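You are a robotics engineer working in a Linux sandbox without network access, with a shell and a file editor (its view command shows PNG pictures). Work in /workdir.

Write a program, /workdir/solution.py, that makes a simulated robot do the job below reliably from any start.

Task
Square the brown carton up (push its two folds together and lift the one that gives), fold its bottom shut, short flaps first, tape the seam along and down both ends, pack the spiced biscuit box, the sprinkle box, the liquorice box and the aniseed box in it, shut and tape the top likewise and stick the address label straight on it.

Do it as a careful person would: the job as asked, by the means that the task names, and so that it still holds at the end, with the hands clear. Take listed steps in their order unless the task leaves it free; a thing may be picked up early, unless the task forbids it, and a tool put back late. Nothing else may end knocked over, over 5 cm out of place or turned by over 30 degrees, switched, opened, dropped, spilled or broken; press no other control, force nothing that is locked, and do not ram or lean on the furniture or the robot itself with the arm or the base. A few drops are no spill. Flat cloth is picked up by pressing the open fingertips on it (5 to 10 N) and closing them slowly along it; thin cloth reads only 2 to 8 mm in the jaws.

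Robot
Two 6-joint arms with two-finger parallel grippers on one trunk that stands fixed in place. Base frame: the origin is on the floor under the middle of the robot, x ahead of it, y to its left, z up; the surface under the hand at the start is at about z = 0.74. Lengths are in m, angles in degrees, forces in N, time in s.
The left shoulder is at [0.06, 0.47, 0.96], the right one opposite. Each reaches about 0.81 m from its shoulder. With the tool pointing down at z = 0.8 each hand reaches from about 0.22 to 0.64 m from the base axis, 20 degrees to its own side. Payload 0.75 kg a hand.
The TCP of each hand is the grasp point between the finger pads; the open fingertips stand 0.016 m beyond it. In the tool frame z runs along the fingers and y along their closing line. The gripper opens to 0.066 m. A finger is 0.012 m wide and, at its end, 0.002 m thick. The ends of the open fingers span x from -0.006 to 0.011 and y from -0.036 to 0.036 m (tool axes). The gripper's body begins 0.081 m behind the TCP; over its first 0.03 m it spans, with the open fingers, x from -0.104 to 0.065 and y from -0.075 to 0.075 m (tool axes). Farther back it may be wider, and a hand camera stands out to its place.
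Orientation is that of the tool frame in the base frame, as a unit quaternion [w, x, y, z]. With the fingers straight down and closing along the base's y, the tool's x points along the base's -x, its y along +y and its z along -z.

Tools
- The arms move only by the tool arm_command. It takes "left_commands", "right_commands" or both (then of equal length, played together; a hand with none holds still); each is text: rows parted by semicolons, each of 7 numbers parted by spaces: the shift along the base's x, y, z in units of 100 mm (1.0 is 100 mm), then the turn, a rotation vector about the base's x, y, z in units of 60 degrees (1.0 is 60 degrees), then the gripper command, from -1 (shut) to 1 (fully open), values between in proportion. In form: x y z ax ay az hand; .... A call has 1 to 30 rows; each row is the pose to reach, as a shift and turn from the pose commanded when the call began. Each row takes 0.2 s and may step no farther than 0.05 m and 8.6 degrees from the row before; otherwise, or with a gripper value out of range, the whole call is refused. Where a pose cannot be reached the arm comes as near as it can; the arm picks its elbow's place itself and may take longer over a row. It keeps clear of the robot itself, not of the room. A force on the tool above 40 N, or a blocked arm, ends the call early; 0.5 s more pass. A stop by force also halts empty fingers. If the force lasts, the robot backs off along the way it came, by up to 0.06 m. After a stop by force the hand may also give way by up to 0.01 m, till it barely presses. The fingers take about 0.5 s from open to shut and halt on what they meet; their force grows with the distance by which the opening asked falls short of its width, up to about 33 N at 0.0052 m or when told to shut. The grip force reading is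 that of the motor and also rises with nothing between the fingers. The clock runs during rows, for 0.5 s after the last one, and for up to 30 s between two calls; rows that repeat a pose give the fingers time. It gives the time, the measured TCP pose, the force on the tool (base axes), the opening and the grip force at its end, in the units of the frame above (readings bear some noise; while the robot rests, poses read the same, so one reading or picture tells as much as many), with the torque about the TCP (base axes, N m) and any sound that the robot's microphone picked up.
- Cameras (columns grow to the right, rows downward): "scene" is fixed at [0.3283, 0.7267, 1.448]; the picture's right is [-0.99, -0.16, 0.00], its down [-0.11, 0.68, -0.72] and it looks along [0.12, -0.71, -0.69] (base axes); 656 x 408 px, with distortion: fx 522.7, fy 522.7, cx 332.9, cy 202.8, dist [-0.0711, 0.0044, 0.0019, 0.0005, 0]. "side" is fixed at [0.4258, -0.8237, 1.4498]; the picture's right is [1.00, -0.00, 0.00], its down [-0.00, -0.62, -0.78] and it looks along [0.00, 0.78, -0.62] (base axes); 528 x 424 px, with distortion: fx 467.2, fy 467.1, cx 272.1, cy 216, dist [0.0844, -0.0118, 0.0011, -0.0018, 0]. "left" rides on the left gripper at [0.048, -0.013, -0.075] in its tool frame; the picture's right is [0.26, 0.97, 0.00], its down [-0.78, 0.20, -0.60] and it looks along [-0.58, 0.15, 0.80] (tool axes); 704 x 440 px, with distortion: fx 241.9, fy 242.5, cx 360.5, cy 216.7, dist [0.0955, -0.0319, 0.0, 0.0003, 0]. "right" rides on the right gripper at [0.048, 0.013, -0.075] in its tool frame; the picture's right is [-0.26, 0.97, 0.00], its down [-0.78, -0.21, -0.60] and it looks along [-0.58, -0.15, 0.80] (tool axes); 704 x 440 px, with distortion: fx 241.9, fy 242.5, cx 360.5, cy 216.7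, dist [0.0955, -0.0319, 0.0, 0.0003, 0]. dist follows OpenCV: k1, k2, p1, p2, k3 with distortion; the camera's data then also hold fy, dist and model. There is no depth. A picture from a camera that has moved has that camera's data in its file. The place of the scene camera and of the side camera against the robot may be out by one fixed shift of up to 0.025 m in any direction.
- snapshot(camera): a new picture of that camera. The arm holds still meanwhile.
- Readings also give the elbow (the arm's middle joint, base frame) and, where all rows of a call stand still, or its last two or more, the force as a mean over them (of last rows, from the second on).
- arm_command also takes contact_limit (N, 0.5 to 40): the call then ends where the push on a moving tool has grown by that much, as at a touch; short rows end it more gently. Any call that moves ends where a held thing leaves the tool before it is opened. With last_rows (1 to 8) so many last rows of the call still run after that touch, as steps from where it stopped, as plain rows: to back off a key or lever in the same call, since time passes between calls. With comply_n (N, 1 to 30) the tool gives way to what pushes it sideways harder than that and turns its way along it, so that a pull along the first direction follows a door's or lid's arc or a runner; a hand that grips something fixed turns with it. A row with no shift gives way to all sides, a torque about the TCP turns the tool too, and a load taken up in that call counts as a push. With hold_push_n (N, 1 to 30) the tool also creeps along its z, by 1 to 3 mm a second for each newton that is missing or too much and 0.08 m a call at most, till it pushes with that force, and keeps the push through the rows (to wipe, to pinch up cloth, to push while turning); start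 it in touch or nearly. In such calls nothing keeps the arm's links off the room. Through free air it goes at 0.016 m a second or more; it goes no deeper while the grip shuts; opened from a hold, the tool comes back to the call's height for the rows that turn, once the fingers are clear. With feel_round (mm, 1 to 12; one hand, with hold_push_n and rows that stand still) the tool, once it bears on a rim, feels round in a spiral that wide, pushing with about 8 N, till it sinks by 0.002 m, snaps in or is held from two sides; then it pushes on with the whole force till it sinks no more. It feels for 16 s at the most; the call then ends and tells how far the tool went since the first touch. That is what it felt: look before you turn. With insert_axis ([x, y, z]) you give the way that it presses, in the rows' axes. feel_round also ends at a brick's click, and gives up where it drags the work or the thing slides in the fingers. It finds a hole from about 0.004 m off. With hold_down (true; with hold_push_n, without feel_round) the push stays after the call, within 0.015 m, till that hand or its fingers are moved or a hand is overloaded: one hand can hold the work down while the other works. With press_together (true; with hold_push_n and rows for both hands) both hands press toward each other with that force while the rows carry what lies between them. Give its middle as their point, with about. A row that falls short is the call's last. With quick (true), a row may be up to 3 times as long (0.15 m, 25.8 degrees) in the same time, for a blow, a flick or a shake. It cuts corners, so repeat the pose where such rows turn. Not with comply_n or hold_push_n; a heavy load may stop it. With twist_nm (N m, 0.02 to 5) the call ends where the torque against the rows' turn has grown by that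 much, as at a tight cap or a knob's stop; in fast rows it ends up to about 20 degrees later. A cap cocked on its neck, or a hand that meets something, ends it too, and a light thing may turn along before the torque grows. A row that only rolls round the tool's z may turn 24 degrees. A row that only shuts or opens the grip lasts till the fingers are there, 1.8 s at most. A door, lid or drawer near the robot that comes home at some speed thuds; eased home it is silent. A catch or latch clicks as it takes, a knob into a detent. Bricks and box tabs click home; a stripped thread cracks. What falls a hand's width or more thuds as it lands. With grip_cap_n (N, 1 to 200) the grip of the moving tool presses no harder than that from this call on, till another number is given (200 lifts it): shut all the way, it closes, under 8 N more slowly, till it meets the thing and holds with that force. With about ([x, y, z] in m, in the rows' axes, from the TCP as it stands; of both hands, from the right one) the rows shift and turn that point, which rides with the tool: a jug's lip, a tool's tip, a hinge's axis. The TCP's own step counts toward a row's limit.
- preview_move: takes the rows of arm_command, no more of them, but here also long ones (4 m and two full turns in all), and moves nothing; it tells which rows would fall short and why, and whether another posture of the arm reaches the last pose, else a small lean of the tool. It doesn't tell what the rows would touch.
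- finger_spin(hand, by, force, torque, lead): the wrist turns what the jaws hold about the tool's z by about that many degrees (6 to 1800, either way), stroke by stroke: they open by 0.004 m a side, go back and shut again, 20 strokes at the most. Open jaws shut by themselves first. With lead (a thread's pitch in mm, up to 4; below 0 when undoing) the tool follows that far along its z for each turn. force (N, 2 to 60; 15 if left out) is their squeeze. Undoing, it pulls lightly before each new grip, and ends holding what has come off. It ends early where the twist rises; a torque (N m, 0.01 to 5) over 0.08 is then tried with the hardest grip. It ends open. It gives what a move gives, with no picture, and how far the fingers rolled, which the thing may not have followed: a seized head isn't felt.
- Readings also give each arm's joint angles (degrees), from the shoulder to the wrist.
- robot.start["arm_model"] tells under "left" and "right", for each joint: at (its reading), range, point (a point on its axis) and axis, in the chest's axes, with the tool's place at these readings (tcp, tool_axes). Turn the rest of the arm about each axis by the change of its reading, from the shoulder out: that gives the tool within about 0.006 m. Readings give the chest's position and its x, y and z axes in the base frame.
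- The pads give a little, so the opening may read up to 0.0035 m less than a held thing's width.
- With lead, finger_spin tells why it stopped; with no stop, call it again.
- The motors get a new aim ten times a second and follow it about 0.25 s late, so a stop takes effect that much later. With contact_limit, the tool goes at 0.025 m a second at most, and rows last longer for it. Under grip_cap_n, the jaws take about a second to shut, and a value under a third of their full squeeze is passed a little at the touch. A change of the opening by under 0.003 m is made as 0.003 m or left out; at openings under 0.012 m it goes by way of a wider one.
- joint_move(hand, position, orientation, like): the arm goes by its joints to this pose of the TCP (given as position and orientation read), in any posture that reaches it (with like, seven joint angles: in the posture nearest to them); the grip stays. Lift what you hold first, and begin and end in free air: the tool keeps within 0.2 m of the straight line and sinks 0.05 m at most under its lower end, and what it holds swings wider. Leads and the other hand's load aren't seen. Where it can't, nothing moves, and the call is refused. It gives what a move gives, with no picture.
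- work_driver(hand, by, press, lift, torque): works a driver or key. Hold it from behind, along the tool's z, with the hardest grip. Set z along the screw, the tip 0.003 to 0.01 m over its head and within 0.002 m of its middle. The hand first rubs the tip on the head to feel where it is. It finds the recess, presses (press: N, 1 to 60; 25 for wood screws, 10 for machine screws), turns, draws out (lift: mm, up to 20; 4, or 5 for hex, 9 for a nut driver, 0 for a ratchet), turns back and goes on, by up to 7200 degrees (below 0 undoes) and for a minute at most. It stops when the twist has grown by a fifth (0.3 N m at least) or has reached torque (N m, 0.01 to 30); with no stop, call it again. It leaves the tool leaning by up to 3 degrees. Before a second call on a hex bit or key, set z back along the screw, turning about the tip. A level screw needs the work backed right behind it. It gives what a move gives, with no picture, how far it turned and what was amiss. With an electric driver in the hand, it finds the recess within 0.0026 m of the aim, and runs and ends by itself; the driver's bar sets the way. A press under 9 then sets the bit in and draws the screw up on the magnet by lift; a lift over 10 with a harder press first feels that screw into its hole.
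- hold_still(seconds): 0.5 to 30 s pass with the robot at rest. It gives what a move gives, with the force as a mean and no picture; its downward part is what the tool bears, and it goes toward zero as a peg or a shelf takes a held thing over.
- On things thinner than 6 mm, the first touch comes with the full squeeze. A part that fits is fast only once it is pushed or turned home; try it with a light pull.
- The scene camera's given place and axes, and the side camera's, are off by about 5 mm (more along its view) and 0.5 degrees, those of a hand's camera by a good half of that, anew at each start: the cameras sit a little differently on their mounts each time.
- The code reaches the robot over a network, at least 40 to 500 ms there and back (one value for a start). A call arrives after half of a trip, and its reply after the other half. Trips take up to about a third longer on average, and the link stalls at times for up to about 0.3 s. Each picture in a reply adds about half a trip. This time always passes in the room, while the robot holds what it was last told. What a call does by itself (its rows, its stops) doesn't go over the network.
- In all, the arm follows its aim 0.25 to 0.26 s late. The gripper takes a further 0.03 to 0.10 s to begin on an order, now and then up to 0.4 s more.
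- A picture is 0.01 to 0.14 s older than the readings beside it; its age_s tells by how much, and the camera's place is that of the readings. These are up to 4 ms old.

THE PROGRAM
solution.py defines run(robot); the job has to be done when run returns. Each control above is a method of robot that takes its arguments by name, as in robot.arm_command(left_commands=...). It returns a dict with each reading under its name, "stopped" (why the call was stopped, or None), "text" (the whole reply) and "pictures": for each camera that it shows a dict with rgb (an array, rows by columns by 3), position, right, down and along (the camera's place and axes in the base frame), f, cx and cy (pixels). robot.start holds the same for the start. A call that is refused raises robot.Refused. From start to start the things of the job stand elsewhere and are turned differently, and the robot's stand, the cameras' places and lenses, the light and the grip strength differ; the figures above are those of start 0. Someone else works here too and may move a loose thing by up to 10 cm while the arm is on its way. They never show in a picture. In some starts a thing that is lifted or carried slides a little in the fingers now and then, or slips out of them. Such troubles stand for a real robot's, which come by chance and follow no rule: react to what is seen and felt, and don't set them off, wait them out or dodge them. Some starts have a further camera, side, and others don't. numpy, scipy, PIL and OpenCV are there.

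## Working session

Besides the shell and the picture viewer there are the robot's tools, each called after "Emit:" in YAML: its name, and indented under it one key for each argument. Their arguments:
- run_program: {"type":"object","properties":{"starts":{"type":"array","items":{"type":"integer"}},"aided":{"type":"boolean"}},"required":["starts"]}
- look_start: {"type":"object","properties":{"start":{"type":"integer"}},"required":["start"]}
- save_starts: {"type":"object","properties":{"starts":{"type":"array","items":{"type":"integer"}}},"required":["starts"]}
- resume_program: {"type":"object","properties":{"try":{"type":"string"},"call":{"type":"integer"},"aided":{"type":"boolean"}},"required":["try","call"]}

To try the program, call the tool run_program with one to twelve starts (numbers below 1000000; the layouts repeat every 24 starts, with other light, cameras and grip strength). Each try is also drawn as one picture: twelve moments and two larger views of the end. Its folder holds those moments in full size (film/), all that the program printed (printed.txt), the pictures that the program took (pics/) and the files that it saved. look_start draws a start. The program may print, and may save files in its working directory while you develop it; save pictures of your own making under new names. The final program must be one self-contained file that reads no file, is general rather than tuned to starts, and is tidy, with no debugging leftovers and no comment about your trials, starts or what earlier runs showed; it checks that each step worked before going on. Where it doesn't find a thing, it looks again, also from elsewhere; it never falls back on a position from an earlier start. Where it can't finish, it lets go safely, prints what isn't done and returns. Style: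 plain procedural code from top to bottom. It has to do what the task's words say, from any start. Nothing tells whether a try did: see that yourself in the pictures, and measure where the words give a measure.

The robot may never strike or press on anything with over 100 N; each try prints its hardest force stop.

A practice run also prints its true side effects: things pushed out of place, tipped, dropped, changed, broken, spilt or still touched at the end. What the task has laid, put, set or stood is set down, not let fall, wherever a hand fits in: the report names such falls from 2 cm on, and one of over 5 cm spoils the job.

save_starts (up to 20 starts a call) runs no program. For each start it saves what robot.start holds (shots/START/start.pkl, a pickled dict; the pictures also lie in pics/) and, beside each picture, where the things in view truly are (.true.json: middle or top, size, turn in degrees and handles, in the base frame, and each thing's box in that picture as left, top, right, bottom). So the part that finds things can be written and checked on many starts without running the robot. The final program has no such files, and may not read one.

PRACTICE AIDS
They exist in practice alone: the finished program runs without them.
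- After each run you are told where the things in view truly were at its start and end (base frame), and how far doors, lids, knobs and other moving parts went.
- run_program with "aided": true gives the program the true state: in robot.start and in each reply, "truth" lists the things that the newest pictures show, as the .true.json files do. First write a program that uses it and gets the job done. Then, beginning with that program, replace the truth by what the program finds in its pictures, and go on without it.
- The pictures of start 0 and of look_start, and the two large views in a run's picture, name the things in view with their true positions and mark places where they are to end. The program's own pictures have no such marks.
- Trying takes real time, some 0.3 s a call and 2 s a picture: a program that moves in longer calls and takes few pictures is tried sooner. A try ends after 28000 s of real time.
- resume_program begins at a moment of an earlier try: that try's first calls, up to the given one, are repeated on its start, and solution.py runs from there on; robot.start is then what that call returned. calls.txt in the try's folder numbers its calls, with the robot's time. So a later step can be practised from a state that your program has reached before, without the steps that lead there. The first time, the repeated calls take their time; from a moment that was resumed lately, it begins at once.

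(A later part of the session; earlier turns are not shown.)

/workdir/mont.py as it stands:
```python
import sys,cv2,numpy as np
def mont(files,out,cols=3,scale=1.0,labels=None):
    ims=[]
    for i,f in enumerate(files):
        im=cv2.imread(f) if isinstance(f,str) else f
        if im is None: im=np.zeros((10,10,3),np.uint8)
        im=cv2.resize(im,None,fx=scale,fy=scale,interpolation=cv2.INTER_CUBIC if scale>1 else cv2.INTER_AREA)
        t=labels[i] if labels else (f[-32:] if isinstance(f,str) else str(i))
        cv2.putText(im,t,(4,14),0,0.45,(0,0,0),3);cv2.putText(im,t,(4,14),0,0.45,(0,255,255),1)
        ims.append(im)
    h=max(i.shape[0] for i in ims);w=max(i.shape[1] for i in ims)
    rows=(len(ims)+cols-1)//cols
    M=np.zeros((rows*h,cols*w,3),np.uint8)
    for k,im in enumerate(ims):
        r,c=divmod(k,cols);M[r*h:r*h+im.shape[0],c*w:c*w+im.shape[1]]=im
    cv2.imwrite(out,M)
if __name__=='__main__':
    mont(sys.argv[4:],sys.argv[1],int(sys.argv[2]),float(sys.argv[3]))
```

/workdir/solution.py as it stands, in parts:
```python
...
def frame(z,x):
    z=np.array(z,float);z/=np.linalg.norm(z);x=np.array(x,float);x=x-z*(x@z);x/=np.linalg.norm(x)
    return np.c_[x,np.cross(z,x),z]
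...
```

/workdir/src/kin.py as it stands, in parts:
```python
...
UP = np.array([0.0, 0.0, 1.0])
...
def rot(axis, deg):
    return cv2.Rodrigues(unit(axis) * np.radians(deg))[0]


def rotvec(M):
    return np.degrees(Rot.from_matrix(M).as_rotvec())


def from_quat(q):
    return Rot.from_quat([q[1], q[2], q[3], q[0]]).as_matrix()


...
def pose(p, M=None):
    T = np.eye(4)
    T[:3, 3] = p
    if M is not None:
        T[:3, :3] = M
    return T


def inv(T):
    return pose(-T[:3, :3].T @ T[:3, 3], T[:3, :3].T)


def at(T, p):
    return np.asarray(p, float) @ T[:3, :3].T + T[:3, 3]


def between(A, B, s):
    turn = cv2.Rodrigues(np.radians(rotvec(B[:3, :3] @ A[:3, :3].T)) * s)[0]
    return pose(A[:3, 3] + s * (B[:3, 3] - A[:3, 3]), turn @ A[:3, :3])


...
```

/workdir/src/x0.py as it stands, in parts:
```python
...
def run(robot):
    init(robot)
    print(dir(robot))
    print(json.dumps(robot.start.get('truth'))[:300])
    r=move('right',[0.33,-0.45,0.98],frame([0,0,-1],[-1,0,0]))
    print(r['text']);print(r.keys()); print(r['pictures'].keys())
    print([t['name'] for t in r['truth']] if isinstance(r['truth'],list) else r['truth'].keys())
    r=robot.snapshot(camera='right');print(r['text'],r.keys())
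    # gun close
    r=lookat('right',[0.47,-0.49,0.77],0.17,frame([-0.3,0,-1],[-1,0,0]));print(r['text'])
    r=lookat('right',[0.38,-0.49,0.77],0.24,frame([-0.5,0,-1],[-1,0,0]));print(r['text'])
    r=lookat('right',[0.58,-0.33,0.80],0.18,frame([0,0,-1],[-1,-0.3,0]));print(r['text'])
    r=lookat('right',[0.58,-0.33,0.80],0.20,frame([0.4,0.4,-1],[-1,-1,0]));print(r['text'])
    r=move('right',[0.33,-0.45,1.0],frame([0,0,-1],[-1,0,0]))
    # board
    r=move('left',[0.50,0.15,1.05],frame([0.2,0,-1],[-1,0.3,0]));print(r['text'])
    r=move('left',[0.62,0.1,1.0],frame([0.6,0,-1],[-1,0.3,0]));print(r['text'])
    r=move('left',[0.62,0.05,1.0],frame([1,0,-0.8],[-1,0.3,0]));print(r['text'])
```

```bash
cd /workdir; cat > src/cam.py <<'E'


def make_view(pic):
    """A picture with its lens and its place (camera to base)."""
    K = np.array([[pic['f'], 0, pic['cx']], [0, pic.get('fy', pic['f']), pic['cy']], [0, 0, 1.0]])
    u, _, vt = np.linalg.svd(np.column_stack([pic['right'], pic['down'], pic['along']]))
    dist = np.zeros(5) if pic.get('dist') is None else np.array(pic['dist'], float)
    return {'rgb': np.ascontiguousarray(pic['rgb']), 'K': K, 'dist': dist, 'T': pose(pic['position'], u @ vt)}


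def project(view, P, T=None):
    """Pixels of base points; NaN for points behind or far beside the camera."""
    c = at(inv(view['T'] if T is None else T), P)
    z = np.where(c[..., 2] > 0.01, c[..., 2], np.nan)
    x, y = c[..., 0] / z, c[..., 1] / z
    r2 = x * x + y * y
    r2 = np.where(r2 < 3.0, r2, np.nan)
    k1, k2, p1, p2, k3 = view['dist']
    g = 1 + r2 * (k1 + r2 * (k2 + r2 * k3))
    K = view['K']
    return np.stack([K[0, 0] * (x * g + 2 * p1 * x * y + p2 * (r2 + 2 * x * x)) + K[0, 2],
                     K[1, 1] * (y * g + p1 * (r2 + 2 * y * y) + 2 * p2 * x * y) + K[1, 2]], -1)


def rays(view, uv):
    n = cv2.undistortPoints(np.asarray(uv, float).reshape(-1, 1, 2), view['K'], view['dist']).reshape(-1, 2)
    return np.column_stack([n, np.ones(len(n))]) @ view['T'][:3, :3].T


def on_level(view, uv, z):
    d, o = rays(view, uv), view['T'][:3, 3]
    return o + d * ((z - o[2]) / d[:, 2])[:, None]


def sample(img, uv):
    m = np.nan_to_num(uv, nan=-9.0).astype(np.float32)
    return cv2.remap(img, m[..., 0], m[..., 1], cv2.INTER_LINEAR, borderValue=0)
E
cat > dev.py <<'E'
import sys,json,glob,pickle,os,re
import numpy as np, cv2
exec(open('/workdir/src/kin.py').read()+open('/workdir/src/cam.py').read())
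from mont import mont
np.set_printoptions(precision=4,suppress=True,linewidth=200)
def loadview(f):
    p=json.load(open(f[:-4]+'.json')); p['rgb']=cv2.imread(f)[:,:,::-1]
    return make_view(p)
def ortho(v,T,xr,yr,res,z=0):
    xs=np.arange(xr[0],xr[1],res);ys=np.arange(yr[1],yr[0],-res)
    X,Y=np.meshgrid(xs,ys);P=at(T,np.stack([X,Y,0*X+z],-1))
    return sample(v['rgb'],project(v,P))
def grid(im,xr,yr,res,step=0.02):
    im=im.copy()
    for x in np.arange(np.ceil(xr[0]/step)*step,xr[1],step):
        u=int(round((x-xr[0])/res)); im[::4,min(u,im.shape[1]-1)]=(255,255,255); cv2.putText(im,'%d'%round(x*1000),(u+2,im.shape[0]-4),0,0.4,(255,255,0),1)
    for y in np.arange(np.ceil(yr[0]/step)*step,yr[1],step):
        u=int(round((yr[1]-y)/res)); im[min(u,im.shape[0]-1),::4]=(255,255,255); cv2.putText(im,'%d'%round(y*1000),(2,u-2),0,0.4,(255,255,0),1)
    return im
def gam(im,g=0.6): return (255*(im/255.)**g).astype('uint8')
def truth(s):
    th={}
    for k in (s%24,s%24+24):
        for f in glob.glob(f'/workdir/shots/{k}/pics/*.true.json'):
            for t in json.load(open(f))['things']: th.setdefault(t['name'],t)
    return th
def startviews(s):
    d=pickle.load(open(f'/workdir/shots/{s}/start.pkl','rb'))
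    return {c:make_view(p) for c,p in d['pictures'].items()}
E
python3 - <<'E'
from dev import *
G=pose([0.358,-0.486,0],rot(UP,-3))
v=loadview('runs/005_start8/pics/008_right.png')
xr,yr,res=(-0.18,0.18),(-0.08,0.08),0.0003
mont([grid(gam(ortho(v,G,xr,yr,res,z)),xr,yr,res)[:,:,::-1].copy() for z in (0.797,0.780)],'v/a.png',1)
E
```

```text
(no output)
```

View /workdir/v/a.png

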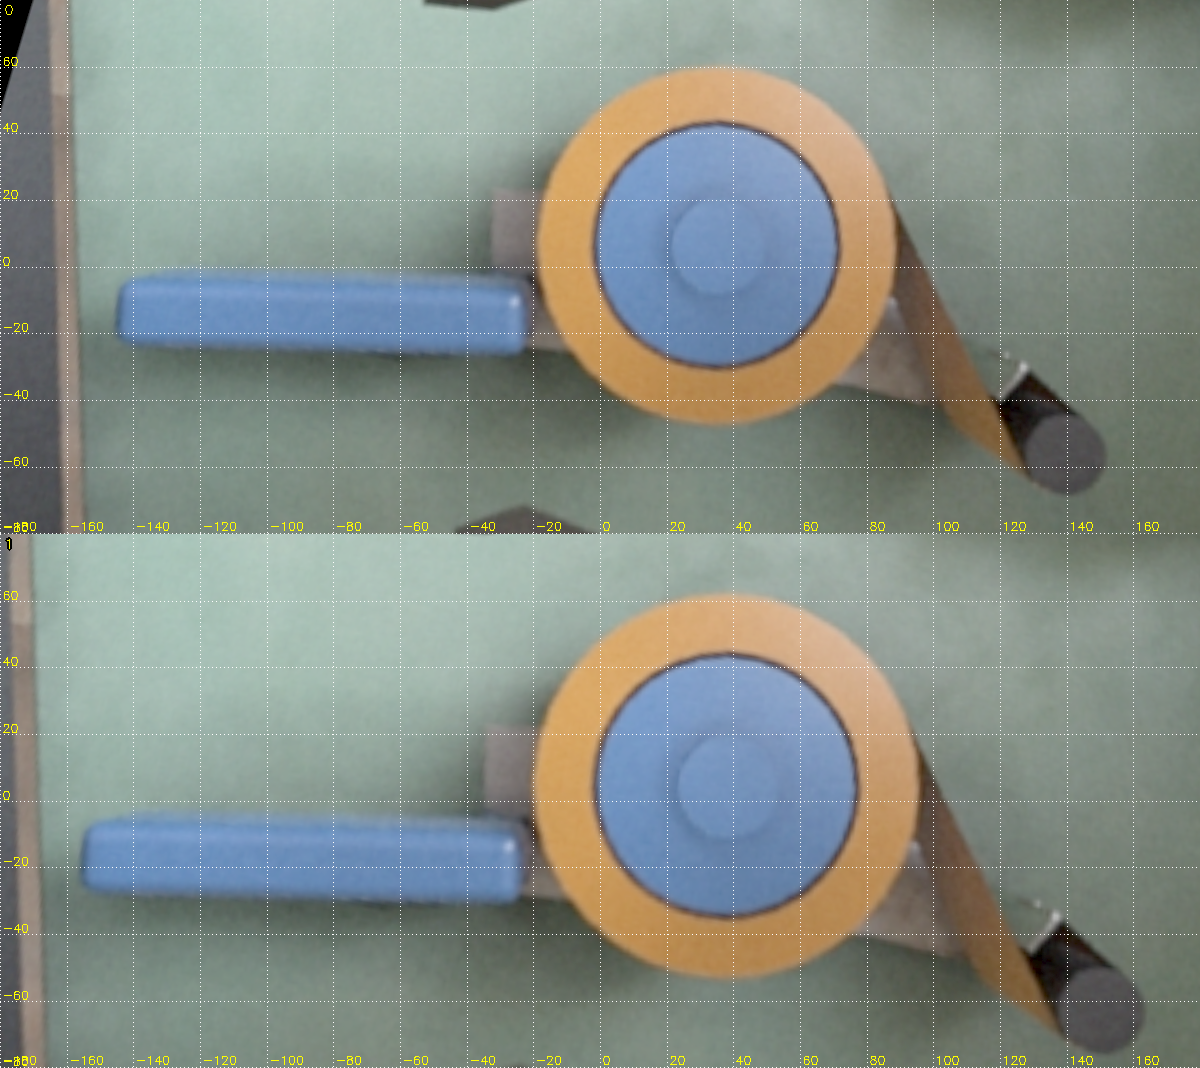

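```bash
cd /workdir; cat > src/mot.py <<'E'


HANDS = ('left', 'right')
OPEN, SHUT = 0.066, 0.0
S = {}


def call(name, **args):
    """One call to the robot; its readings are kept."""
    reply = getattr(S['robot'], name)(**args)
    if 'left_position' in reply:
        S['read'] = reply
    return reply


def tool(h):
    return pose(S['read'][h + '_position'], from_quat(S['read'][h + '_orientation']))


def joints(h):
    return np.delete(np.array(S['read'][h + '_joint angles']), 2)


def force(h):
    return np.array(S['read'][h + '_ft_force'])


def opening(h):
    return S['read'][h + '_grip_width']


def begin(robot):
    S.clear()
    S.update(robot=robot, read=robot.start)
    S['aim'] = {h: tool(h) for h in HANDS}
    S['grip'] = {h: OPEN for h in HANDS}


def play(rows, **options):
    """Sends rows of (pose, opening) per hand. False if the motion was cut short."""
    count = len(next(iter(rows.values())))
    for first in range(0, count, 30):
        texts = {}
        for h, own in rows.items():
            A = S['aim'][h]
            texts[h + '_commands'] = ';'.join(
                ' '.join('%.4f' % v for v in (*(10 * (T[:3, 3] - A[:3, 3])), *(rotvec(T[:3, :3] @ A[:3, :3].T) / 60),
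                                              np.clip(w / 0.033 - 1, -1, 1)))
                for T, w in own[first:first + 30])
        reply = call('arm_command', **texts, **options)
        cut = bool(reply['stopped']) or 'out of reach' in reply['text']
        for h, own in rows.items():
            S['aim'][h], S['grip'][h] = own[first:first + 30][-1]
            if cut or 'hold_push_n' in options or 'comply_n' in options:
                S['aim'][h] = tool(h)
        if cut:
            return False
    return True


def go(*stations, step=0.045, turn=8.0, rest=0, **options):
    """Moves through stations: dicts of hand -> pose and hand_grip -> opening."""
    used = [h for h in HANDS if any(h in s or h + '_grip' in s for s in stations)]
    now = {h: (S['aim'][h], S['grip'][h]) for h in used}
    rows = {h: [] for h in used}
    for s in stations:
        goal = {h: (s.get(h, now[h][0]), s.get(h + '_grip', now[h][1])) for h in used}
        n = s.get('rows', 1)
        for h in used:
            A, B = now[h][0], goal[h][0]
            n = max(n, np.linalg.norm(B[:3, 3] - A[:3, 3]) / s.get('step', step),
                    np.linalg.norm(rotvec(B[:3, :3] @ A[:3, :3].T)) / s.get('turn', turn))
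        n = int(np.ceil(n - 1e-6))
        for h in used:
            rows[h] += [(between(now[h][0], goal[h][0], k / n), goal[h][1]) for k in range(1, n + 1)]
        now = goal
    for h in used:
        rows[h] += [now[h]] * rest
    return play(rows, **options)


def shifted(T, d):
    return pose(T[:3, 3] + np.asarray(d, float), T[:3, :3])


def settle(goals, tolerance=0.0015, tries=2):
    """Makes up for the sag and friction of the joints, in free air."""
    for _ in range(tries):
        miss = {h: T[:3, 3] - tool(h)[:3, 3] for h, T in goals.items()}
        if max(np.linalg.norm(d) for d in miss.values()) < tolerance:
            return
        go({h: shifted(S['aim'][h], np.clip(d, -0.02, 0.02)) for h, d in miss.items()}, rest=1)


def look(camera):
    return make_view(call('snapshot', camera=camera)['pictures'][camera])
E
cat > src/dbg.py <<'E'


# ---- development only ----
import pickle, os, sys
np.set_printoptions(precision=4, suppress=True, linewidth=200)
TR = {}
_call = call
NCALL = [0]
def call(name, **args):
    r = _call(name, **args)
    NCALL[0] += 1
    if name in ('arm_command','joint_move'):
        if r['stopped']: print('  STOP', NCALL[0], r['stopped'])
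        for l in r['text'].split('\n'):
            if not any(l.startswith(k) for k in ('time','left_','right_','chest','left joints','right joints')): print('  TEXT', NCALL[0], l[:200])
    for t in r.get('truth', []) or []:
        TR[t['name']] = dict(t, t=NCALL[0])
    return r
def dbegin(robot):
    begin(robot)
    for t in robot.start.get('truth', []) or []:
        TR[t['name']] = dict(t, t=0)
    if RESUME is not None:
        st = pickle.loads(RESUME)
        S.update(st['S']); NCALL[0] = st['n']
        for k, v in st['TR'].items(): TR.setdefault(k, v)
def mark(name):
    pickle.dump({'S': {k: v for k, v in S.items() if k not in ('robot', 'read')}, 'n': NCALL[0], 'TR': TR}, open('mark_%s.pkl' % name, 'wb'))
    print('MARK', name, NCALL[0], 't=%.0f' % S['read']['time'])
def ang(n):
    t = TR.get('brown carton ' + n)
    return '?' if t is None else ('%.0f' % t['now']) + ('' if t['t'] == NCALL[0] else '~')
def cs():
    c = TR['brown carton']
    return 'C%s y%.0f t%.0f%s wall L%s R%s | bot L%s R%s F%s B%s | top L%s R%s F%s B%s' % (c['centre'], c['yaw'], c['tilt'], '' if c['t'] == NCALL[0] else '~', ang('left wall'), ang('right wall'), *[ang(s + ' ' + e + ' flap') for e in ('bottom', 'top') for s in ('left', 'right', 'front', 'back')])
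def hs(h):
    T = tool(h); A = S['aim'][h]
    return '%s p%s e%s r%s F%s w%.1f' % (h[0], np.round(T[:3, 3], 3), np.round((T - A)[:3, 3] * 1000).astype(int), np.round(rotvec(T[:3, :3] @ A[:3, :3].T), 1), np.round(force(h)).astype(int), opening(h) * 1000)
def wait(s): return call('hold_still', seconds=s)
E
cat > build.py <<'E'
import sys,glob,os
# usage: build.py part1 part2 ... [@run:mark]
parts=[a for a in sys.argv[1:] if not a.startswith('@')]
res=[a[1:] for a in sys.argv[1:] if a.startswith('@')]
s=''.join(open('/workdir/src/%s.py'%p).read() for p in parts)
if 'dbg' in parts:
    b=None
    if res:
        r,m=res[0].split(':')
        d=glob.glob('/workdir/runs/%03d_*'%int(r))[0]
        b=open(glob.glob(d+'/**/mark_%s.pkl'%m,recursive=True)[0],'rb').read()
        import pickle; print('resume',os.path.basename(d),pickle.loads(b)['n'])
    s+='\nRESUME = %r\n'%b
open('/workdir/solution.py','w').write(s)
compile(s,'solution.py','exec')
E
cat > src/e1.py <<'E'

def run(robot):
    dbegin(robot)
    c=TR['brown carton']
    C=pose([c['centre'][0],c['centre'][1],TABLE],rot(UP,c['yaw']+90))  # x: toward top flaps, y: left
    def tip(p,M): return C@pose(np.array(p)-M[:,2]*0.016,M)
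    # fingers open along x; flat side pushes
    ML=frame([0,-0.35,-1],x=[0,-1,0]); MR=frame([0,0.5,-1],x=[0,-1,0])
    ML=frame([0,-0.35,-1],x=[-1,0,0]); MR=frame([0,0.6,-1],x=[-1,0,0])
    go({'left':tip([0,0.14,0.15],ML),'right':tip([0,-0.31,0.15],MR),'left_grip':0,'right_grip':0})
    g={'left':tip([0,0.135,0.02],ML),'right':tip([0,-0.305,0.02],MR)}
    go(g);settle(g); print(hs('left'),hs('right'))
    for h in HANDS:
        ok=go({h:shifted(S['aim'][h],[0,0,-0.035])},contact_limit=4,step=0.004);print(ok,hs(h))
    look('scene');look('side');look('left');look('right')
    mark('down')
    zl=at(inv(C),at(tool('left'),[0,0,0.016]))[2];zr=at(inv(C),at(tool('right'),[0,0,0.016]))[2]
    print(zl,zr)
    go({'left':tip([0,0.122,zl],ML),'right':tip([0,-0.287,zr],MR)},step=0.005);print(hs('left'),hs('right'),cs())
    for a in (3,6,10,15,20,30,45,60,75,90,100,110):
        r=0.163 if a<20 else 0.155
        p=np.array([0,-0.12-r*np.cos(np.radians(a)),r*np.sin(np.radians(a))+zr])
        go({'right':tip(p,MR)},step=0.01);print(a,hs('left'),hs('right'),cs())
        if a in (10,45,110): look('scene');look('side')
    mark('sq')
    go({'right':shifted(S['aim']['right'],C[:3,:3]@[0,-0.10,0.06])},step=0.01);print(cs())
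    for k in range(3):
        wait(3);print(cs())
E
python3 build.py kin cam mot dbg e1
```

```text
(no output)
```

Emit:
run_program:
  starts: [2]
  aided: true

```text
start 2: the program ran to its end; ended at 48 s after 33 calls; force stops 0; side effects: none; picture: runs/006_start2/film.png
truly, at the start (base frame, m): brown carton middle [0.4, -0.065, 0.742], turned -90.0 degrees; spiced biscuit box middle [0.401, 0.118, 0.76], turned 16.0 degrees; brown carton inside top [0.355, -0.065, 0.828], turned -90.0 degrees; sprinkle box middle [0.431, 0.268, 0.76], turned 179.0 degrees; liquorice box middle [0.598, -0.08, 0.755], turned -176.0 degrees; aniseed box middle [0.613, 0.228, 0.756], turned -121.0 degrees; address label middle [0.615, -0.42, 0.815], turned -90.0 degrees; brown carton front bottom flap middle [0.306, -0.065, 0.742], turned to 0.0 degrees (shut 90.0, open 0.0); brown carton back bottom flap middle [0.306, -0.235, 0.752], turned to 0.0 degrees (shut 90.0, open 0.0); brown carton left bottom flap middle [0.31, -0.03, 0.749], turned to 0.0 degrees (shut 90.0, open 0.0); brown carton back wall middle [0.4, -0.235, 0.752], turned to 178.0 degrees (shut 90.0, open 0.0); brown carton left wall middle [0.4, -0.03, 0.749], turned to 2.0 degrees (shut 90.0, open 0.0); brown carton right bottom flap middle [0.31, -0.27, 0.745], turned to -0.0 degrees (shut 90.0, open 0.0); brown carton right wall middle [0.4, -0.27, 0.745], turned to 2.0 degrees (shut 90.0, open 0.0); brown carton front top flap middle [0.494, -0.065, 0.742], turned to 0.0 degrees (shut 90.0, open 0.0); brown carton back top flap middle [0.494, -0.235, 0.752], turned to 0.0 degrees (shut 90.0, open 0.0)
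truly, at the end (base frame, m): brown carton middle [0.401, -0.064, 0.742], turned -90.0 degrees; spiced biscuit box middle [0.4, 0.118, 0.76], turned 16.0 degrees; brown carton inside top [0.356, -0.063, 0.828], turned -90.0 degrees; sprinkle box middle [0.431, 0.268, 0.76], turned 179.0 degrees; liquorice box middle [0.598, -0.08, 0.755], turned -176.0 degrees; aniseed box middle [0.613, 0.228, 0.756], turned -121.0 degrees; address label middle [0.615, -0.42, 0.815], turned -90.0 degrees; brown carton left wall middle [0.401, -0.029, 0.749], turned to 2.0 degrees (shut 90.0, open 0.0); brown carton left top flap middle [0.491, -0.029, 0.749], turned to 0.0 degrees (shut 90.0, open 0.0); brown carton left bottom flap middle [0.311, -0.028, 0.749], turned to 0.0 degrees (shut 90.0, open 0.0); brown carton front top flap middle [0.494, -0.064, 0.742], turned to 0.0 degrees (shut 90.0, open 0.0); brown carton front bottom flap middle [0.307, -0.063, 0.742], turned to 0.0 degrees (shut 90.0, open 0.0); brown carton back wall middle [0.4, -0.234, 0.752], turned to 178.0 degrees (shut 90.0, open 0.0); brown carton right wall middle [0.399, -0.269, 0.745], turned to 2.0 degrees (shut 90.0, open 0.0); brown carton back top flap middle [0.493, -0.234, 0.752], turned to 0.0 degrees (shut 90.0, open 0.0); brown carton back bottom flap middle [0.306, -0.233, 0.752], turned to 0.0 degrees (shut 90.0, open 0.0)
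truly, parts that move: brown carton front bottom flap turns from 90 (shut) to 0 (open) degrees: 0 at the start, 0 to 0 on the way, 0 at the end; brown carton back bottom flap turns from 90 (shut) to 0 (open) degrees: 0 at the start, 0 to 0 on the way, 0 at the end; brown carton left bottom flap turns from 90 (shut) to 0 (open) degrees: 0 at the start, 0 to 0 on the way, 0 at the end; brown carton back wall turns from 90 (shut) to 0 (open) degrees: 178 at the start, 178 to 178 on the way, 178 at the end; brown carton left wall turns from 90 (shut) to 0 (open) degrees: 2 at the start, 2 to 2 on the way, 2 at the end; brown carton right bottom flap turns from 90 (shut) to 0 (open) degrees: -0 at the start, -0 to -0 on the way, -0 at the end; brown carton right wall turns from 90 (shut) to 0 (open) degrees: 2 at the start, 2 to 2 on the way, 2 at the end; brown carton front top flap turns from 90 (shut) to 0 (open) degrees: 0 at the start, 0 to 0 on the way, 0 at the end
 1.4 -0.4] F[ 1  0 -3] w0.0 C[0.401, -0.064, 0.742] y-90 t0 wall L2 R2 | bot L0 R-0 F0~ B0 | top L0 R-0~ F0 B0~
15 l p[0.401 0.065 0.774] e[1 3 3] r[-0.3 -0.1  0.4] F[-3  3  1] w0.0 r p[ 0.394 -0.353  0.807] e[-6 -2 -6] r[-0.2  1.6 -0.5] F[-1 -1 -4] w0.0 C[0.401, -0.064, 0.742] y-90 t0 wall L2 R2 | bot L0 R-0 F0~ B0 | top L0 R-0 F0~ B0~
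20 l p[0.401 0.065 0.774] e[1 3 3] r[-0.3  0.1  0.3] F[-3  4  1] w0.0 r p[ 0.395 -0.342  0.818] e[-5 -3 -6] r[-0.3  1.7 -0.4] F[ 0  0 -3] w0.0 C[0.401, -0.064, 0.742] y-90 t0 wall L2 R2 | bot L0 R-0 F0~ B0 | top L0 R-0 F0 B0~
30 l p[0.402 0.065 0.774] e[2 3 2] r[-0.4  0.1  0.3] F[-3  3  0] w0.0 r p[ 0.395 -0.33   0.842] e[-5 -3 -7] r[-0.3  1.7 -0.5] F[-1  0 -5] w0.0 C[0.401, -0.064, 0.742] y-90 t0 wall L2 R2 | bot L0 R-0 F0~ B0 | top L0 R-0 F0 B0~
45 l p[0.402 0.065 0.774] e[2 2 2] r[-0.4  0.1  0.3] F[-3  2  1] w0.0 r p[ 0.396 -0.306  0.873] e[-4 -3 -8] r[-0.6  1.7 -0.5] F[ 0 -1 -3] w0.0 C[0.401, -0.064, 0.742] y-90 t0 wall L2 R2 | bot L0 R-0 F0 B0~ | top L0 R-0 F0 B0~
60 l p[0.402 0.064 0.774] e[2 2 2] r[-0.4  0.1  0.3] F[-1  2  2] w0.0 r p[ 0.397 -0.274  0.896] e[ -3  -4 -10] r[-0.7  1.8 -0.3] F[ 0 -1 -3] w0.0 C[0.401, -0.064, 0.742] y-90 t0 wall L2 R2 | bot L0 R-0 F0 B0 | top L0 R-0~ F0 B0~
75 l p[0.402 0.064 0.774] e[2 2 2] r[-0.4  0.1  0.3] F[-2  1  1] w0.0 r p[ 0.398 -0.237  0.914] e[-2 -4 -7] r[-0.7  1.4 -0.3] F[-2  0 -2] w0.0 C[0.401, -0.064, 0.742] y-90 t0 wall L2 R2 | bot L0 R-0~ F0 B0 | top L0 R-0~ F0 B0
90 l p[0.402 0.064 0.774] e[2 2 2] r[-0.4  0.1  0.3] F[-2  2  1] w0.0 r p[ 0.398 -0.197  0.924] e[-2 -3 -3] r[-0.7  0.9 -0.3] F[-5 -3  0] w0.0 C[0.401, -0.064, 0.742] y-90 t0 wall L2 R2 | bot L0 R-0~ F0 B0 | top L0 R-0~ F0 B0
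100 l p[0.402 0.064 0.774] e[2 2 2] r[-0.4  0.1  0.3] F[-1  1  1] w0.0 r p[ 0.399 -0.171  0.92 ] e[-1 -4 -4] r[-0.8  0.9 -0.2] F[-5 -4 -1] w0.0 C[0.401, -0.064, 0.742] y-90 t0 wall L2 R2 | bot L0 R-0~ F0 B0 | top L0 R-0~ F0 B0
110 l p[0.402 0.064 0.774] e[2 2 2] r[-0.4  0.1  0.3] F[-1  2  1] w0.0 r p[ 0.399 -0.145  0.914] e[-1 -5 -3] r[-0.8  0.9 -0.3] F[-4 -4  1] w0.0 C[0.401, -0.064, 0.742] y-90 t0 wall L2 R2 | bot L0 R-0~ F0 B0 | top L0 R-0~ F0 B0
MARK sq 29 t=32
C[0.401, -0.064, 0.742] y-90 t0 wall L2 R2 | bot L0 R-0~ F0 B0 | top L0 R-0~ F0 B0
C[0.401, -0.064, 0.742] y-90 t0 wall L2 R2 | bot L0 R-0~ F0 B0 | top L0 R-0~ F0 B0
C[0.401, -0.064, 0.742] y-90 t0 wall L2 R2 | bot L0 R-0~ F0 B0 | top L0 R-0~ F0 B0
C[0.401, -0.064, 0.742] y-90 t0 wall L2 R2 | bot L0 R-0~ F0 B0 | top L0 R-0~ F0 B0
```

```bash
cd /workdir; d=runs/006_start2; ls $d; head -18 $d/printed.txt | cut -c1-220; python3 mont.py v/a.png 2 1.2 $(ls $d/pics/*.png | sed -n 5,8p)
```

```text
calls.txt
film
film.png
mark_down.pkl
mark_sq.pkl
pics
printed.txt
solution.py
l p[0.398 0.076 0.773] e[-1  5  1] r[-0.  -0.3  0.5] F[-3  4  2] w0.0 r p[ 0.399 -0.378  0.772] e[ 0 -1  5] r[ 1.1 -0.1 -0.4] F[ 3 -1  0] w0.0
  STOP 5 stopped in row 3 (left hand): the force on the tool changed by as much as was asked; the commanded pose now lies on the row's line, as far along as the tool got
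  TEXT 5 stopped in row 3 (left hand): the force on the tool changed by as much as was asked; the commanded pose now lies on the row's line, as far along as the tool got
False l p[0.398 0.074 0.771] e[0 0 0] r[0. 0. 0.] F[1 0 0] w0.0
  STOP 6 stopped in row 3 (right hand): the force on the tool changed by as much as was asked; the commanded pose now lies on the row's line, as far along as the tool got
  TEXT 6 stopped in row 3 (right hand): the force on the tool changed by as much as was asked; the commanded pose now lies on the row's line, as far along as the tool got
False r p[ 0.4   -0.378  0.771] e[0 0 0] r[0. 0. 0.] F[0 1 2] w0.0
MARK down 10 t=9
0.016202766269010294 0.017739432889148476
l p[0.402 0.066 0.774] e[2 4 2] r[-0.3  0.1  0.5] F[-4  4  2] w0.0 r p[ 0.396 -0.362  0.77 ] e[-4 -2 -1] r[ 0.1  0.9 -0.2] F[-4 -1  0] w0.0 C[0.4, -0.064, 0.742] y-90 t0 wall L2 R2 | bot L0 R-0 F0~ B0 | top L0 R-0~ F0 B0
3 l p[0.402 0.066 0.774] e[2 3 2] r[-0.3  0.1  0.5] F[-4  4  2] w0.0 r p[ 0.394 -0.358  0.774] e[-6 -2 -6] r[-0.1  1.5 -0.2] F[-1  0 -3] w0.0 C[0.401, -0.064, 0.742] y-90 t0 wall L2 R2 | bot L0 R-0 F0~ B0 | top L0 R-0~ F
6 l p[0.402 0.066 0.774] e[2 3 2] r[-0.3  0.1  0.5] F[-4  4  1] w0.0 r p[ 0.395 -0.358  0.783] e[-5 -2 -6] r[-0.1  1.5 -0.4] F[ 0  0 -4] w0.0 C[0.401, -0.064, 0.742] y-90 t0 wall L2 R2 | bot L0 R-0 F0~ B0 | top L0 R-0~ F
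10 l p[0.401 0.066 0.774] e[1 3 3] r[-0.3  0.1  0.5] F[-4  4  2] w0.0 r p[ 0.396 -0.356  0.794] e[-5 -2 -5] r[-0.2  1.4 -0.4] F[ 1  0 -3] w0.0 C[0.401, -0.064, 0.742] y-90 t0 wall L2 R2 | bot L0 R-0 F0~ B0 | top L0 R-0~ 
15 l p[0.401 0.065 0.774] e[1 3 3] r[-0.3 -0.1  0.4] F[-3  3  1] w0.0 r p[ 0.394 -0.353  0.807] e[-6 -2 -6] r[-0.2  1.6 -0.5] F[-1 -1 -4] w0.0 C[0.401, -0.064, 0.742] y-90 t0 wall L2 R2 | bot L0 R-0 F0~ B0 | top L0 R-0 F
20 l p[0.401 0.065 0.774] e[1 3 3] r[-0.3  0.1  0.3] F[-3  4  1] w0.0 r p[ 0.395 -0.342  0.818] e[-5 -3 -6] r[-0.3  1.7 -0.4] F[ 0  0 -3] w0.0 C[0.401, -0.064, 0.742] y-90 t0 wall L2 R2 | bot L0 R-0 F0~ B0 | top L0 R-0 F
30 l p[0.402 0.065 0.774] e[2 3 2] r[-0.4  0.1  0.3] F[-3  3  0] w0.0 r p[ 0.395 -0.33   0.842] e[-5 -3 -7] r[-0.3  1.7 -0.5] F[-1  0 -5] w0.0 C[0.401, -0.064, 0.742] y-90 t0 wall L2 R2 | bot L0 R-0 F0~ B0 | top L0 R-0 F
45 l p[0.402 0.065 0.774] e[2 2 2] r[-0.4  0.1  0.3] F[-3  2  1] w0.0 r p[ 0.396 -0.306  0.873] e[-4 -3 -8] r[-0.6  1.7 -0.5] F[ 0 -1 -3] w0.0 C[0.401, -0.064, 0.742] y-90 t0 wall L2 R2 | bot L0 R-0 F0 B0~ | top L0 R-0 F
60 l p[0.402 0.064 0.774] e[2 2 2] r[-0.4  0.1  0.3] F[-1  2  2] w0.0 r p[ 0.397 -0.274  0.896] e[ -3  -4 -10] r[-0.7  1.8 -0.3] F[ 0 -1 -3] w0.0 C[0.401, -0.064, 0.742] y-90 t0 wall L2 R2 | bot L0 R-0 F0 B0 | top L0 R-0
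```

View /workdir/v/a.png

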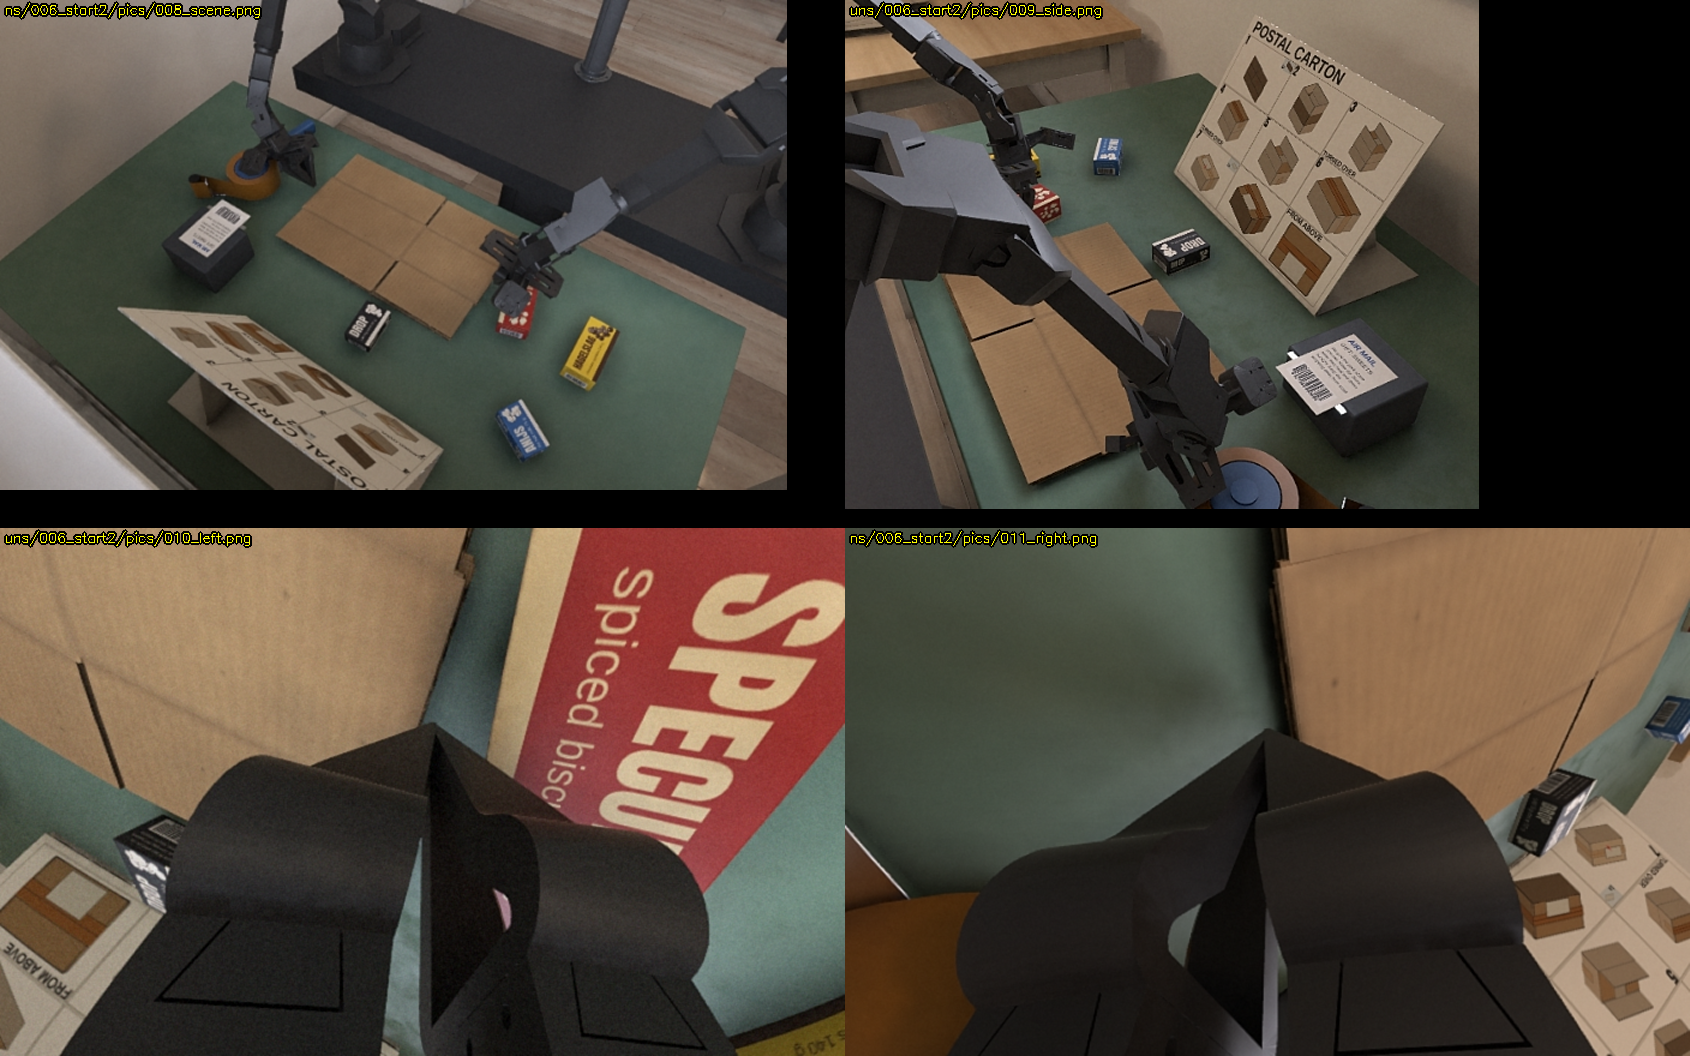

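```bash
cd /workdir; python3 - <<'E'
s=open('src/e1.py').read()
s=s.replace("""        ok=go({h:shifted(S['aim'][h],[0,0,-0.035])},contact_limit=4,step=0.004);print(ok,hs(h))
    look('scene');look('side');look('left');look('right')""","""        for k in range(4):
            ok=go({h:shifted(S['aim'][h],[0,0,-0.007])});print(ok,hs(h))""")
s=s.replace("print(a,hs('left'),hs('right'),cs())","print(a,force('left'),force('right'),cs()[:45])")
s=s.replace("zl],ML),'right':tip([0,-0.287,zr]","zl-0.002],ML),'right':tip([0,-0.285,zr-0.002]")
s=s.replace("wait(3);print(cs())","wait(3);print(cs()[:45])")
open('src/e1.py','w').write(s)
E
python3 build.py kin cam mot dbg e1
```

```text
(no output)
```

Emit:
run_program:
  starts: [2]
  aided: true

```text
start 2: the program ran to its end; ended at 53 s after 35 calls; force stops 1, the hardest at 40 N; side effects: none; picture: runs/007_start2/film.png
truly, at the start (base frame, m): brown carton middle [0.4, -0.065, 0.742], turned -90.0 degrees; spiced biscuit box middle [0.401, 0.118, 0.76], turned 16.0 degrees; brown carton inside top [0.355, -0.065, 0.828], turned -90.0 degrees; sprinkle box middle [0.431, 0.268, 0.76], turned 179.0 degrees; liquorice box middle [0.598, -0.08, 0.755], turned -176.0 degrees; aniseed box middle [0.613, 0.228, 0.756], turned -121.0 degrees; address label middle [0.615, -0.42, 0.815], turned -90.0 degrees; brown carton front bottom flap middle [0.306, -0.065, 0.742], turned to 0.0 degrees (shut 90.0, open 0.0); brown carton back bottom flap middle [0.306, -0.235, 0.752], turned to 0.0 degrees (shut 90.0, open 0.0); brown carton left bottom flap middle [0.31, -0.03, 0.749], turned to 0.0 degrees (shut 90.0, open 0.0); brown carton back wall middle [0.4, -0.235, 0.752], turned to 178.0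 degrees (shut 90.0, open 0.0); brown carton left wall middle [0.4, -0.03, 0.749], turned to 2.0 degrees (shut 90.0, open 0.0); brown carton right bottom flap middle [0.31, -0.27, 0.745], turned to -0.0 degrees (shut 90.0, open 0.0); brown carton right wall middle [0.4, -0.27, 0.745], turned to 2.0 degrees (shut 90.0, open 0.0); brown carton front top flap middle [0.494, -0.065, 0.742], turned to 0.0 degrees (shut 90.0, open 0.0); brown carton back top flap middle [0.494, -0.235, 0.752], turned to 0.0 degrees (shut 90.0, open 0.0)
truly, at the end (base frame, m): brown carton middle [0.404, -0.062, 0.742], turned -92.0 degrees; spiced biscuit box middle [0.401, 0.118, 0.76], turned 16.0 degrees; brown carton inside top [0.359, -0.061, 0.828], turned -92.0 degrees; sprinkle box middle [0.431, 0.268, 0.76], turned 179.0 degrees; liquorice box middle [0.598, -0.08, 0.755], turned -176.0 degrees; aniseed box middle [0.613, 0.228, 0.756], turned -121.0 degrees; address label middle [0.615, -0.42, 0.815], turned -90.0 degrees; brown carton left wall middle [0.405, -0.027, 0.749], turned to 2.0 degrees (shut 90.0, open 0.0); brown carton left bottom flap middle [0.315, -0.024, 0.749], turned to 0.0 degrees (shut 90.0, open 0.0); brown carton left top flap middle [0.495, -0.03, 0.749], turned to 0.0 degrees (shut 90.0, open 0.0); brown carton front bottom flap middle [0.31, -0.059, 0.742], turned to 0.0 degrees (shut 90.0, open 0.0); brown carton front top flap middle [0.498, -0.065, 0.742], turned to 0.0 degrees (shut 90.0, open 0.0); brown carton back wall middle [0.398, -0.232, 0.752], turned to 178.0 degrees (shut 90.0, open 0.0); brown carton right wall middle [0.397, -0.267, 0.745], turned to 2.0 degrees (shut 90.0, open 0.0); brown carton back top flap middle [0.492, -0.235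, 0.752], turned to 0.0 degrees (shut 90.0, open 0.0); brown carton back bottom flap middle [0.304, -0.229, 0.752], turned to 0.0 degrees (shut 90.0, open 0.0)
truly, parts that move: brown carton front bottom flap turns from 90 (shut) to 0 (open) degrees: 0 at the start, 0 to 0 on the way, 0 at the end; brown carton back bottom flap turns from 90 (shut) to 0 (open) degrees: 0 at the start, 0 to 0 on the way, 0 at the end; brown carton left bottom flap turns from 90 (shut) to 0 (open) degrees: 0 at the start, 0 to 0 on the way, 0 at the end; brown carton back wall turns from 90 (shut) to 0 (open) degrees: 178 at the start, 178 to 178 on the way, 178 at the end; brown carton left wall turns from 90 (shut) to 0 (open) degrees: 2 at the start, 2 to 2 on the way, 2 at the end; brown carton right bottom flap turns from 90 (shut) to 0 (open) degrees: -0 at the start, -0 to -0 on the way, -0 at the end; brown carton right wall turns from 90 (shut) to 0 (open) degrees: 2 at the start, 2 to 2 on the way, 2 at the end; brown carton front top flap turns from 90 (shut) to 0 (open) degrees: 0 at the start, 0 to 0 on the way, 0 at the end
d): the force on the tool passed its limit at 40 N (the readings are from after the stop); the commanded pose is now the measured one
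False r p[ 0.406 -0.377  0.77 ] e[0 0 0] r[0. 0. 0.] F[0 1 2] w0.0
  TEXT 12 stops so far: 1, the hardest at 40 N
True r p[ 0.408 -0.377  0.77 ] e[2 0 7] r[ 0.  -0.2 -0.4] F[-5 -2 12] w0.0
MARK down 12 t=15
0.007204614717498781 0.01674363101024523
  TEXT 13 stops so far: 1, the hardest at 40 N
l p[0.402 0.061 0.766] e[ 2 -1  6] r[-0.7 -0.9  1. ] F[ 0  1 -3] w0.0 r p[ 0.402 -0.361  0.769] e[ 2 -3  1] r[-0.1 -0.2 -0.5] F[-1 -1  2] w0.0 C[0.402, -0.063, 0.742] y-91 t0 wall L2 R2 | bot L0 R-0 F0 B0~ | top L0 R-0 F0~ B0~
  TEXT 14 stops so far: 1, the hardest at 40 N
3 [ 0.1  0.3 -3.5] [ 2.1  0.  -4. ] C[0.404, -0.062, 0.742] y-92 t0 wall L2 R2 | 
  TEXT 15 stops so far: 1, the hardest at 40 N
6 [-0.3  0.5 -3.5] [ 2.3 -0.7 -3.1] C[0.404, -0.062, 0.742] y-92 t0 wall L2 R2 | 
  TEXT 16 stops so far: 1, the hardest at 40 N
10 [-0.2 -0.4 -2.3] [ 0.3 -0.6 -3.7] C[0.404, -0.062, 0.742] y-92 t0 wall L2 R2 | 
  TEXT 19 stops so far: 1, the hardest at 40 N
15 [ 0.3  0.3 -3.1] [ 0.6  0.  -4.3] C[0.404, -0.062, 0.742] y-92 t0 wall L2 R2 | 
  TEXT 20 stops so far: 1, the hardest at 40 N
20 [ 0.6  0.  -2.3] [-1.7  0.1 -3.7] C[0.404, -0.062, 0.742] y-92 t0 wall L2 R2 | 
  TEXT 21 stops so far: 1, the hardest at 40 N
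30 [ 1.6  0.1 -2.3] [-0.6 -0.2 -3.8] C[0.404, -0.062, 0.742] y-92 t0 wall L2 R2 | 
  TEXT 22 stops so far: 1, the hardest at 40 N
45 [ 0.1  0.3 -2.7] [-0.9  0.  -3.5] C[0.404, -0.062, 0.742] y-92 t0 wall L2 R2 | 
  TEXT 25 stops so far: 1, the hardest at 40 N
60 [ 1.1 -1.4 -2.6] [-0.2 -1.2 -2.7] C[0.404, -0.062, 0.742] y-92 t0 wall L2 R2 | 
  TEXT 26 stops so far: 1, the hardest at 40 N
75 [ 1.1 -0.4 -2.5] [-1.9 -0.7 -2. ] C[0.404, -0.062, 0.742] y-92 t0 wall L2 R2 | 
  TEXT 27 stops so far: 1, the hardest at 40 N
90 [ 1.1 -0.7 -2.2] [-4.1 -2.5 -0.5] C[0.404, -0.062, 0.742] y-92 t0 wall L2 R2 | 
  TEXT 28 stops so far: 1, the hardest at 40 N
100 [ 0.5 -0.4 -2.2] [-4.6 -3.4 -0.4] C[0.404, -0.062, 0.742] y-92 t0 wall L2 R2 | 
  TEXT 29 stops so far: 1, the hardest at 40 N
110 [ 1.1  0.1 -1.8] [-4.8 -3.8 -0.2] C[0.404, -0.062, 0.742] y-92 t0 wall L2 R2 | 
MARK sq 31 t=37
  TEXT 32 stops so far: 1, the hardest at 40 N
C[0.404, -0.062, 0.742] y-92 t0 wall L2 R2 | bot L0 R-0~ F0 B0 | top L0 R-0~ F0 B0
C[0.404, -0.062, 0.742] y-92 t0 wall L2 R2 | 
C[0.404, -0.062, 0.742] y-92 t0 wall L2 R2 | 
C[0.404, -0.062, 0.742] y-92 t0 wall L2 R2 |
```

```bash
cd /workdir; d=runs/007_start2; head -14 $d/printed.txt | cut -c1-220; python3 - <<'E'
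from dev import *
fs=sorted(glob.glob('runs/006_start2/pics/*side.png'))
im=cv2.imread(fs[1])[230:424,180:420]
im2=cv2.imread('runs/006_start2/pics/008_scene.png')[60:230,150:330]
mont([gam(im),gam(im2)],'v/a.png',2,3.5)
E
```

```text
l p[0.398 0.076 0.773] e[-1  5  1] r[-0.  -0.3  0.5] F[-3  4  2] w0.0 r p[ 0.399 -0.378  0.772] e[ 0 -1  5] r[ 1.1 -0.1 -0.4] F[ 3 -1  0] w0.0
True l p[0.4   0.073 0.77 ] e[0 3 6] r[-0.4 -0.4  0.9] F[-1  1  6] w0.0
True l p[0.401 0.07  0.768] e[ 1  0 10] r[-0.9 -0.8  0.9] F[-2  1  9] w0.0
True l p[0.402 0.068 0.765] e[ 2 -3 15] r[-1.3 -1.1  0.9] F[-1  1 10] w0.0
True l p[0.403 0.064 0.762] e[ 3 -6 18] r[-1.8 -1.4  1.1] F[-2  0 14] w0.0
True r p[ 0.401 -0.378  0.771] e[ 2 -1 12] r[ 1.1 -0.8 -0.6] F[-4 -1 15] w0.0
True r p[ 0.403 -0.377  0.77 ] e[ 4  0 18] r[ 1.1 -1.6 -0.8] F[-11   0  30] w0.0
  STOP 11 stopped in row 1 (right hand): the force on the tool passed its limit at 40 N (the readings are from after the stop); the commanded pose is now the measured one
  TEXT 11 stops so far: 1, the hardest at 40 N
  TEXT 11 stopped in row 1 (right hand): the force on the tool passed its limit at 40 N (the readings are from after the stop); the commanded pose is now the measured one
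False r p[ 0.406 -0.377  0.77 ] e[0 0 0] r[0. 0. 0.] F[0 1 2] w0.0
  TEXT 12 stops so far: 1, the hardest at 40 N
True r p[ 0.408 -0.377  0.77 ] e[2 0 7] r[ 0.  -0.2 -0.4] F[-5 -2 12] w0.0
MARK down 12 t=15
```

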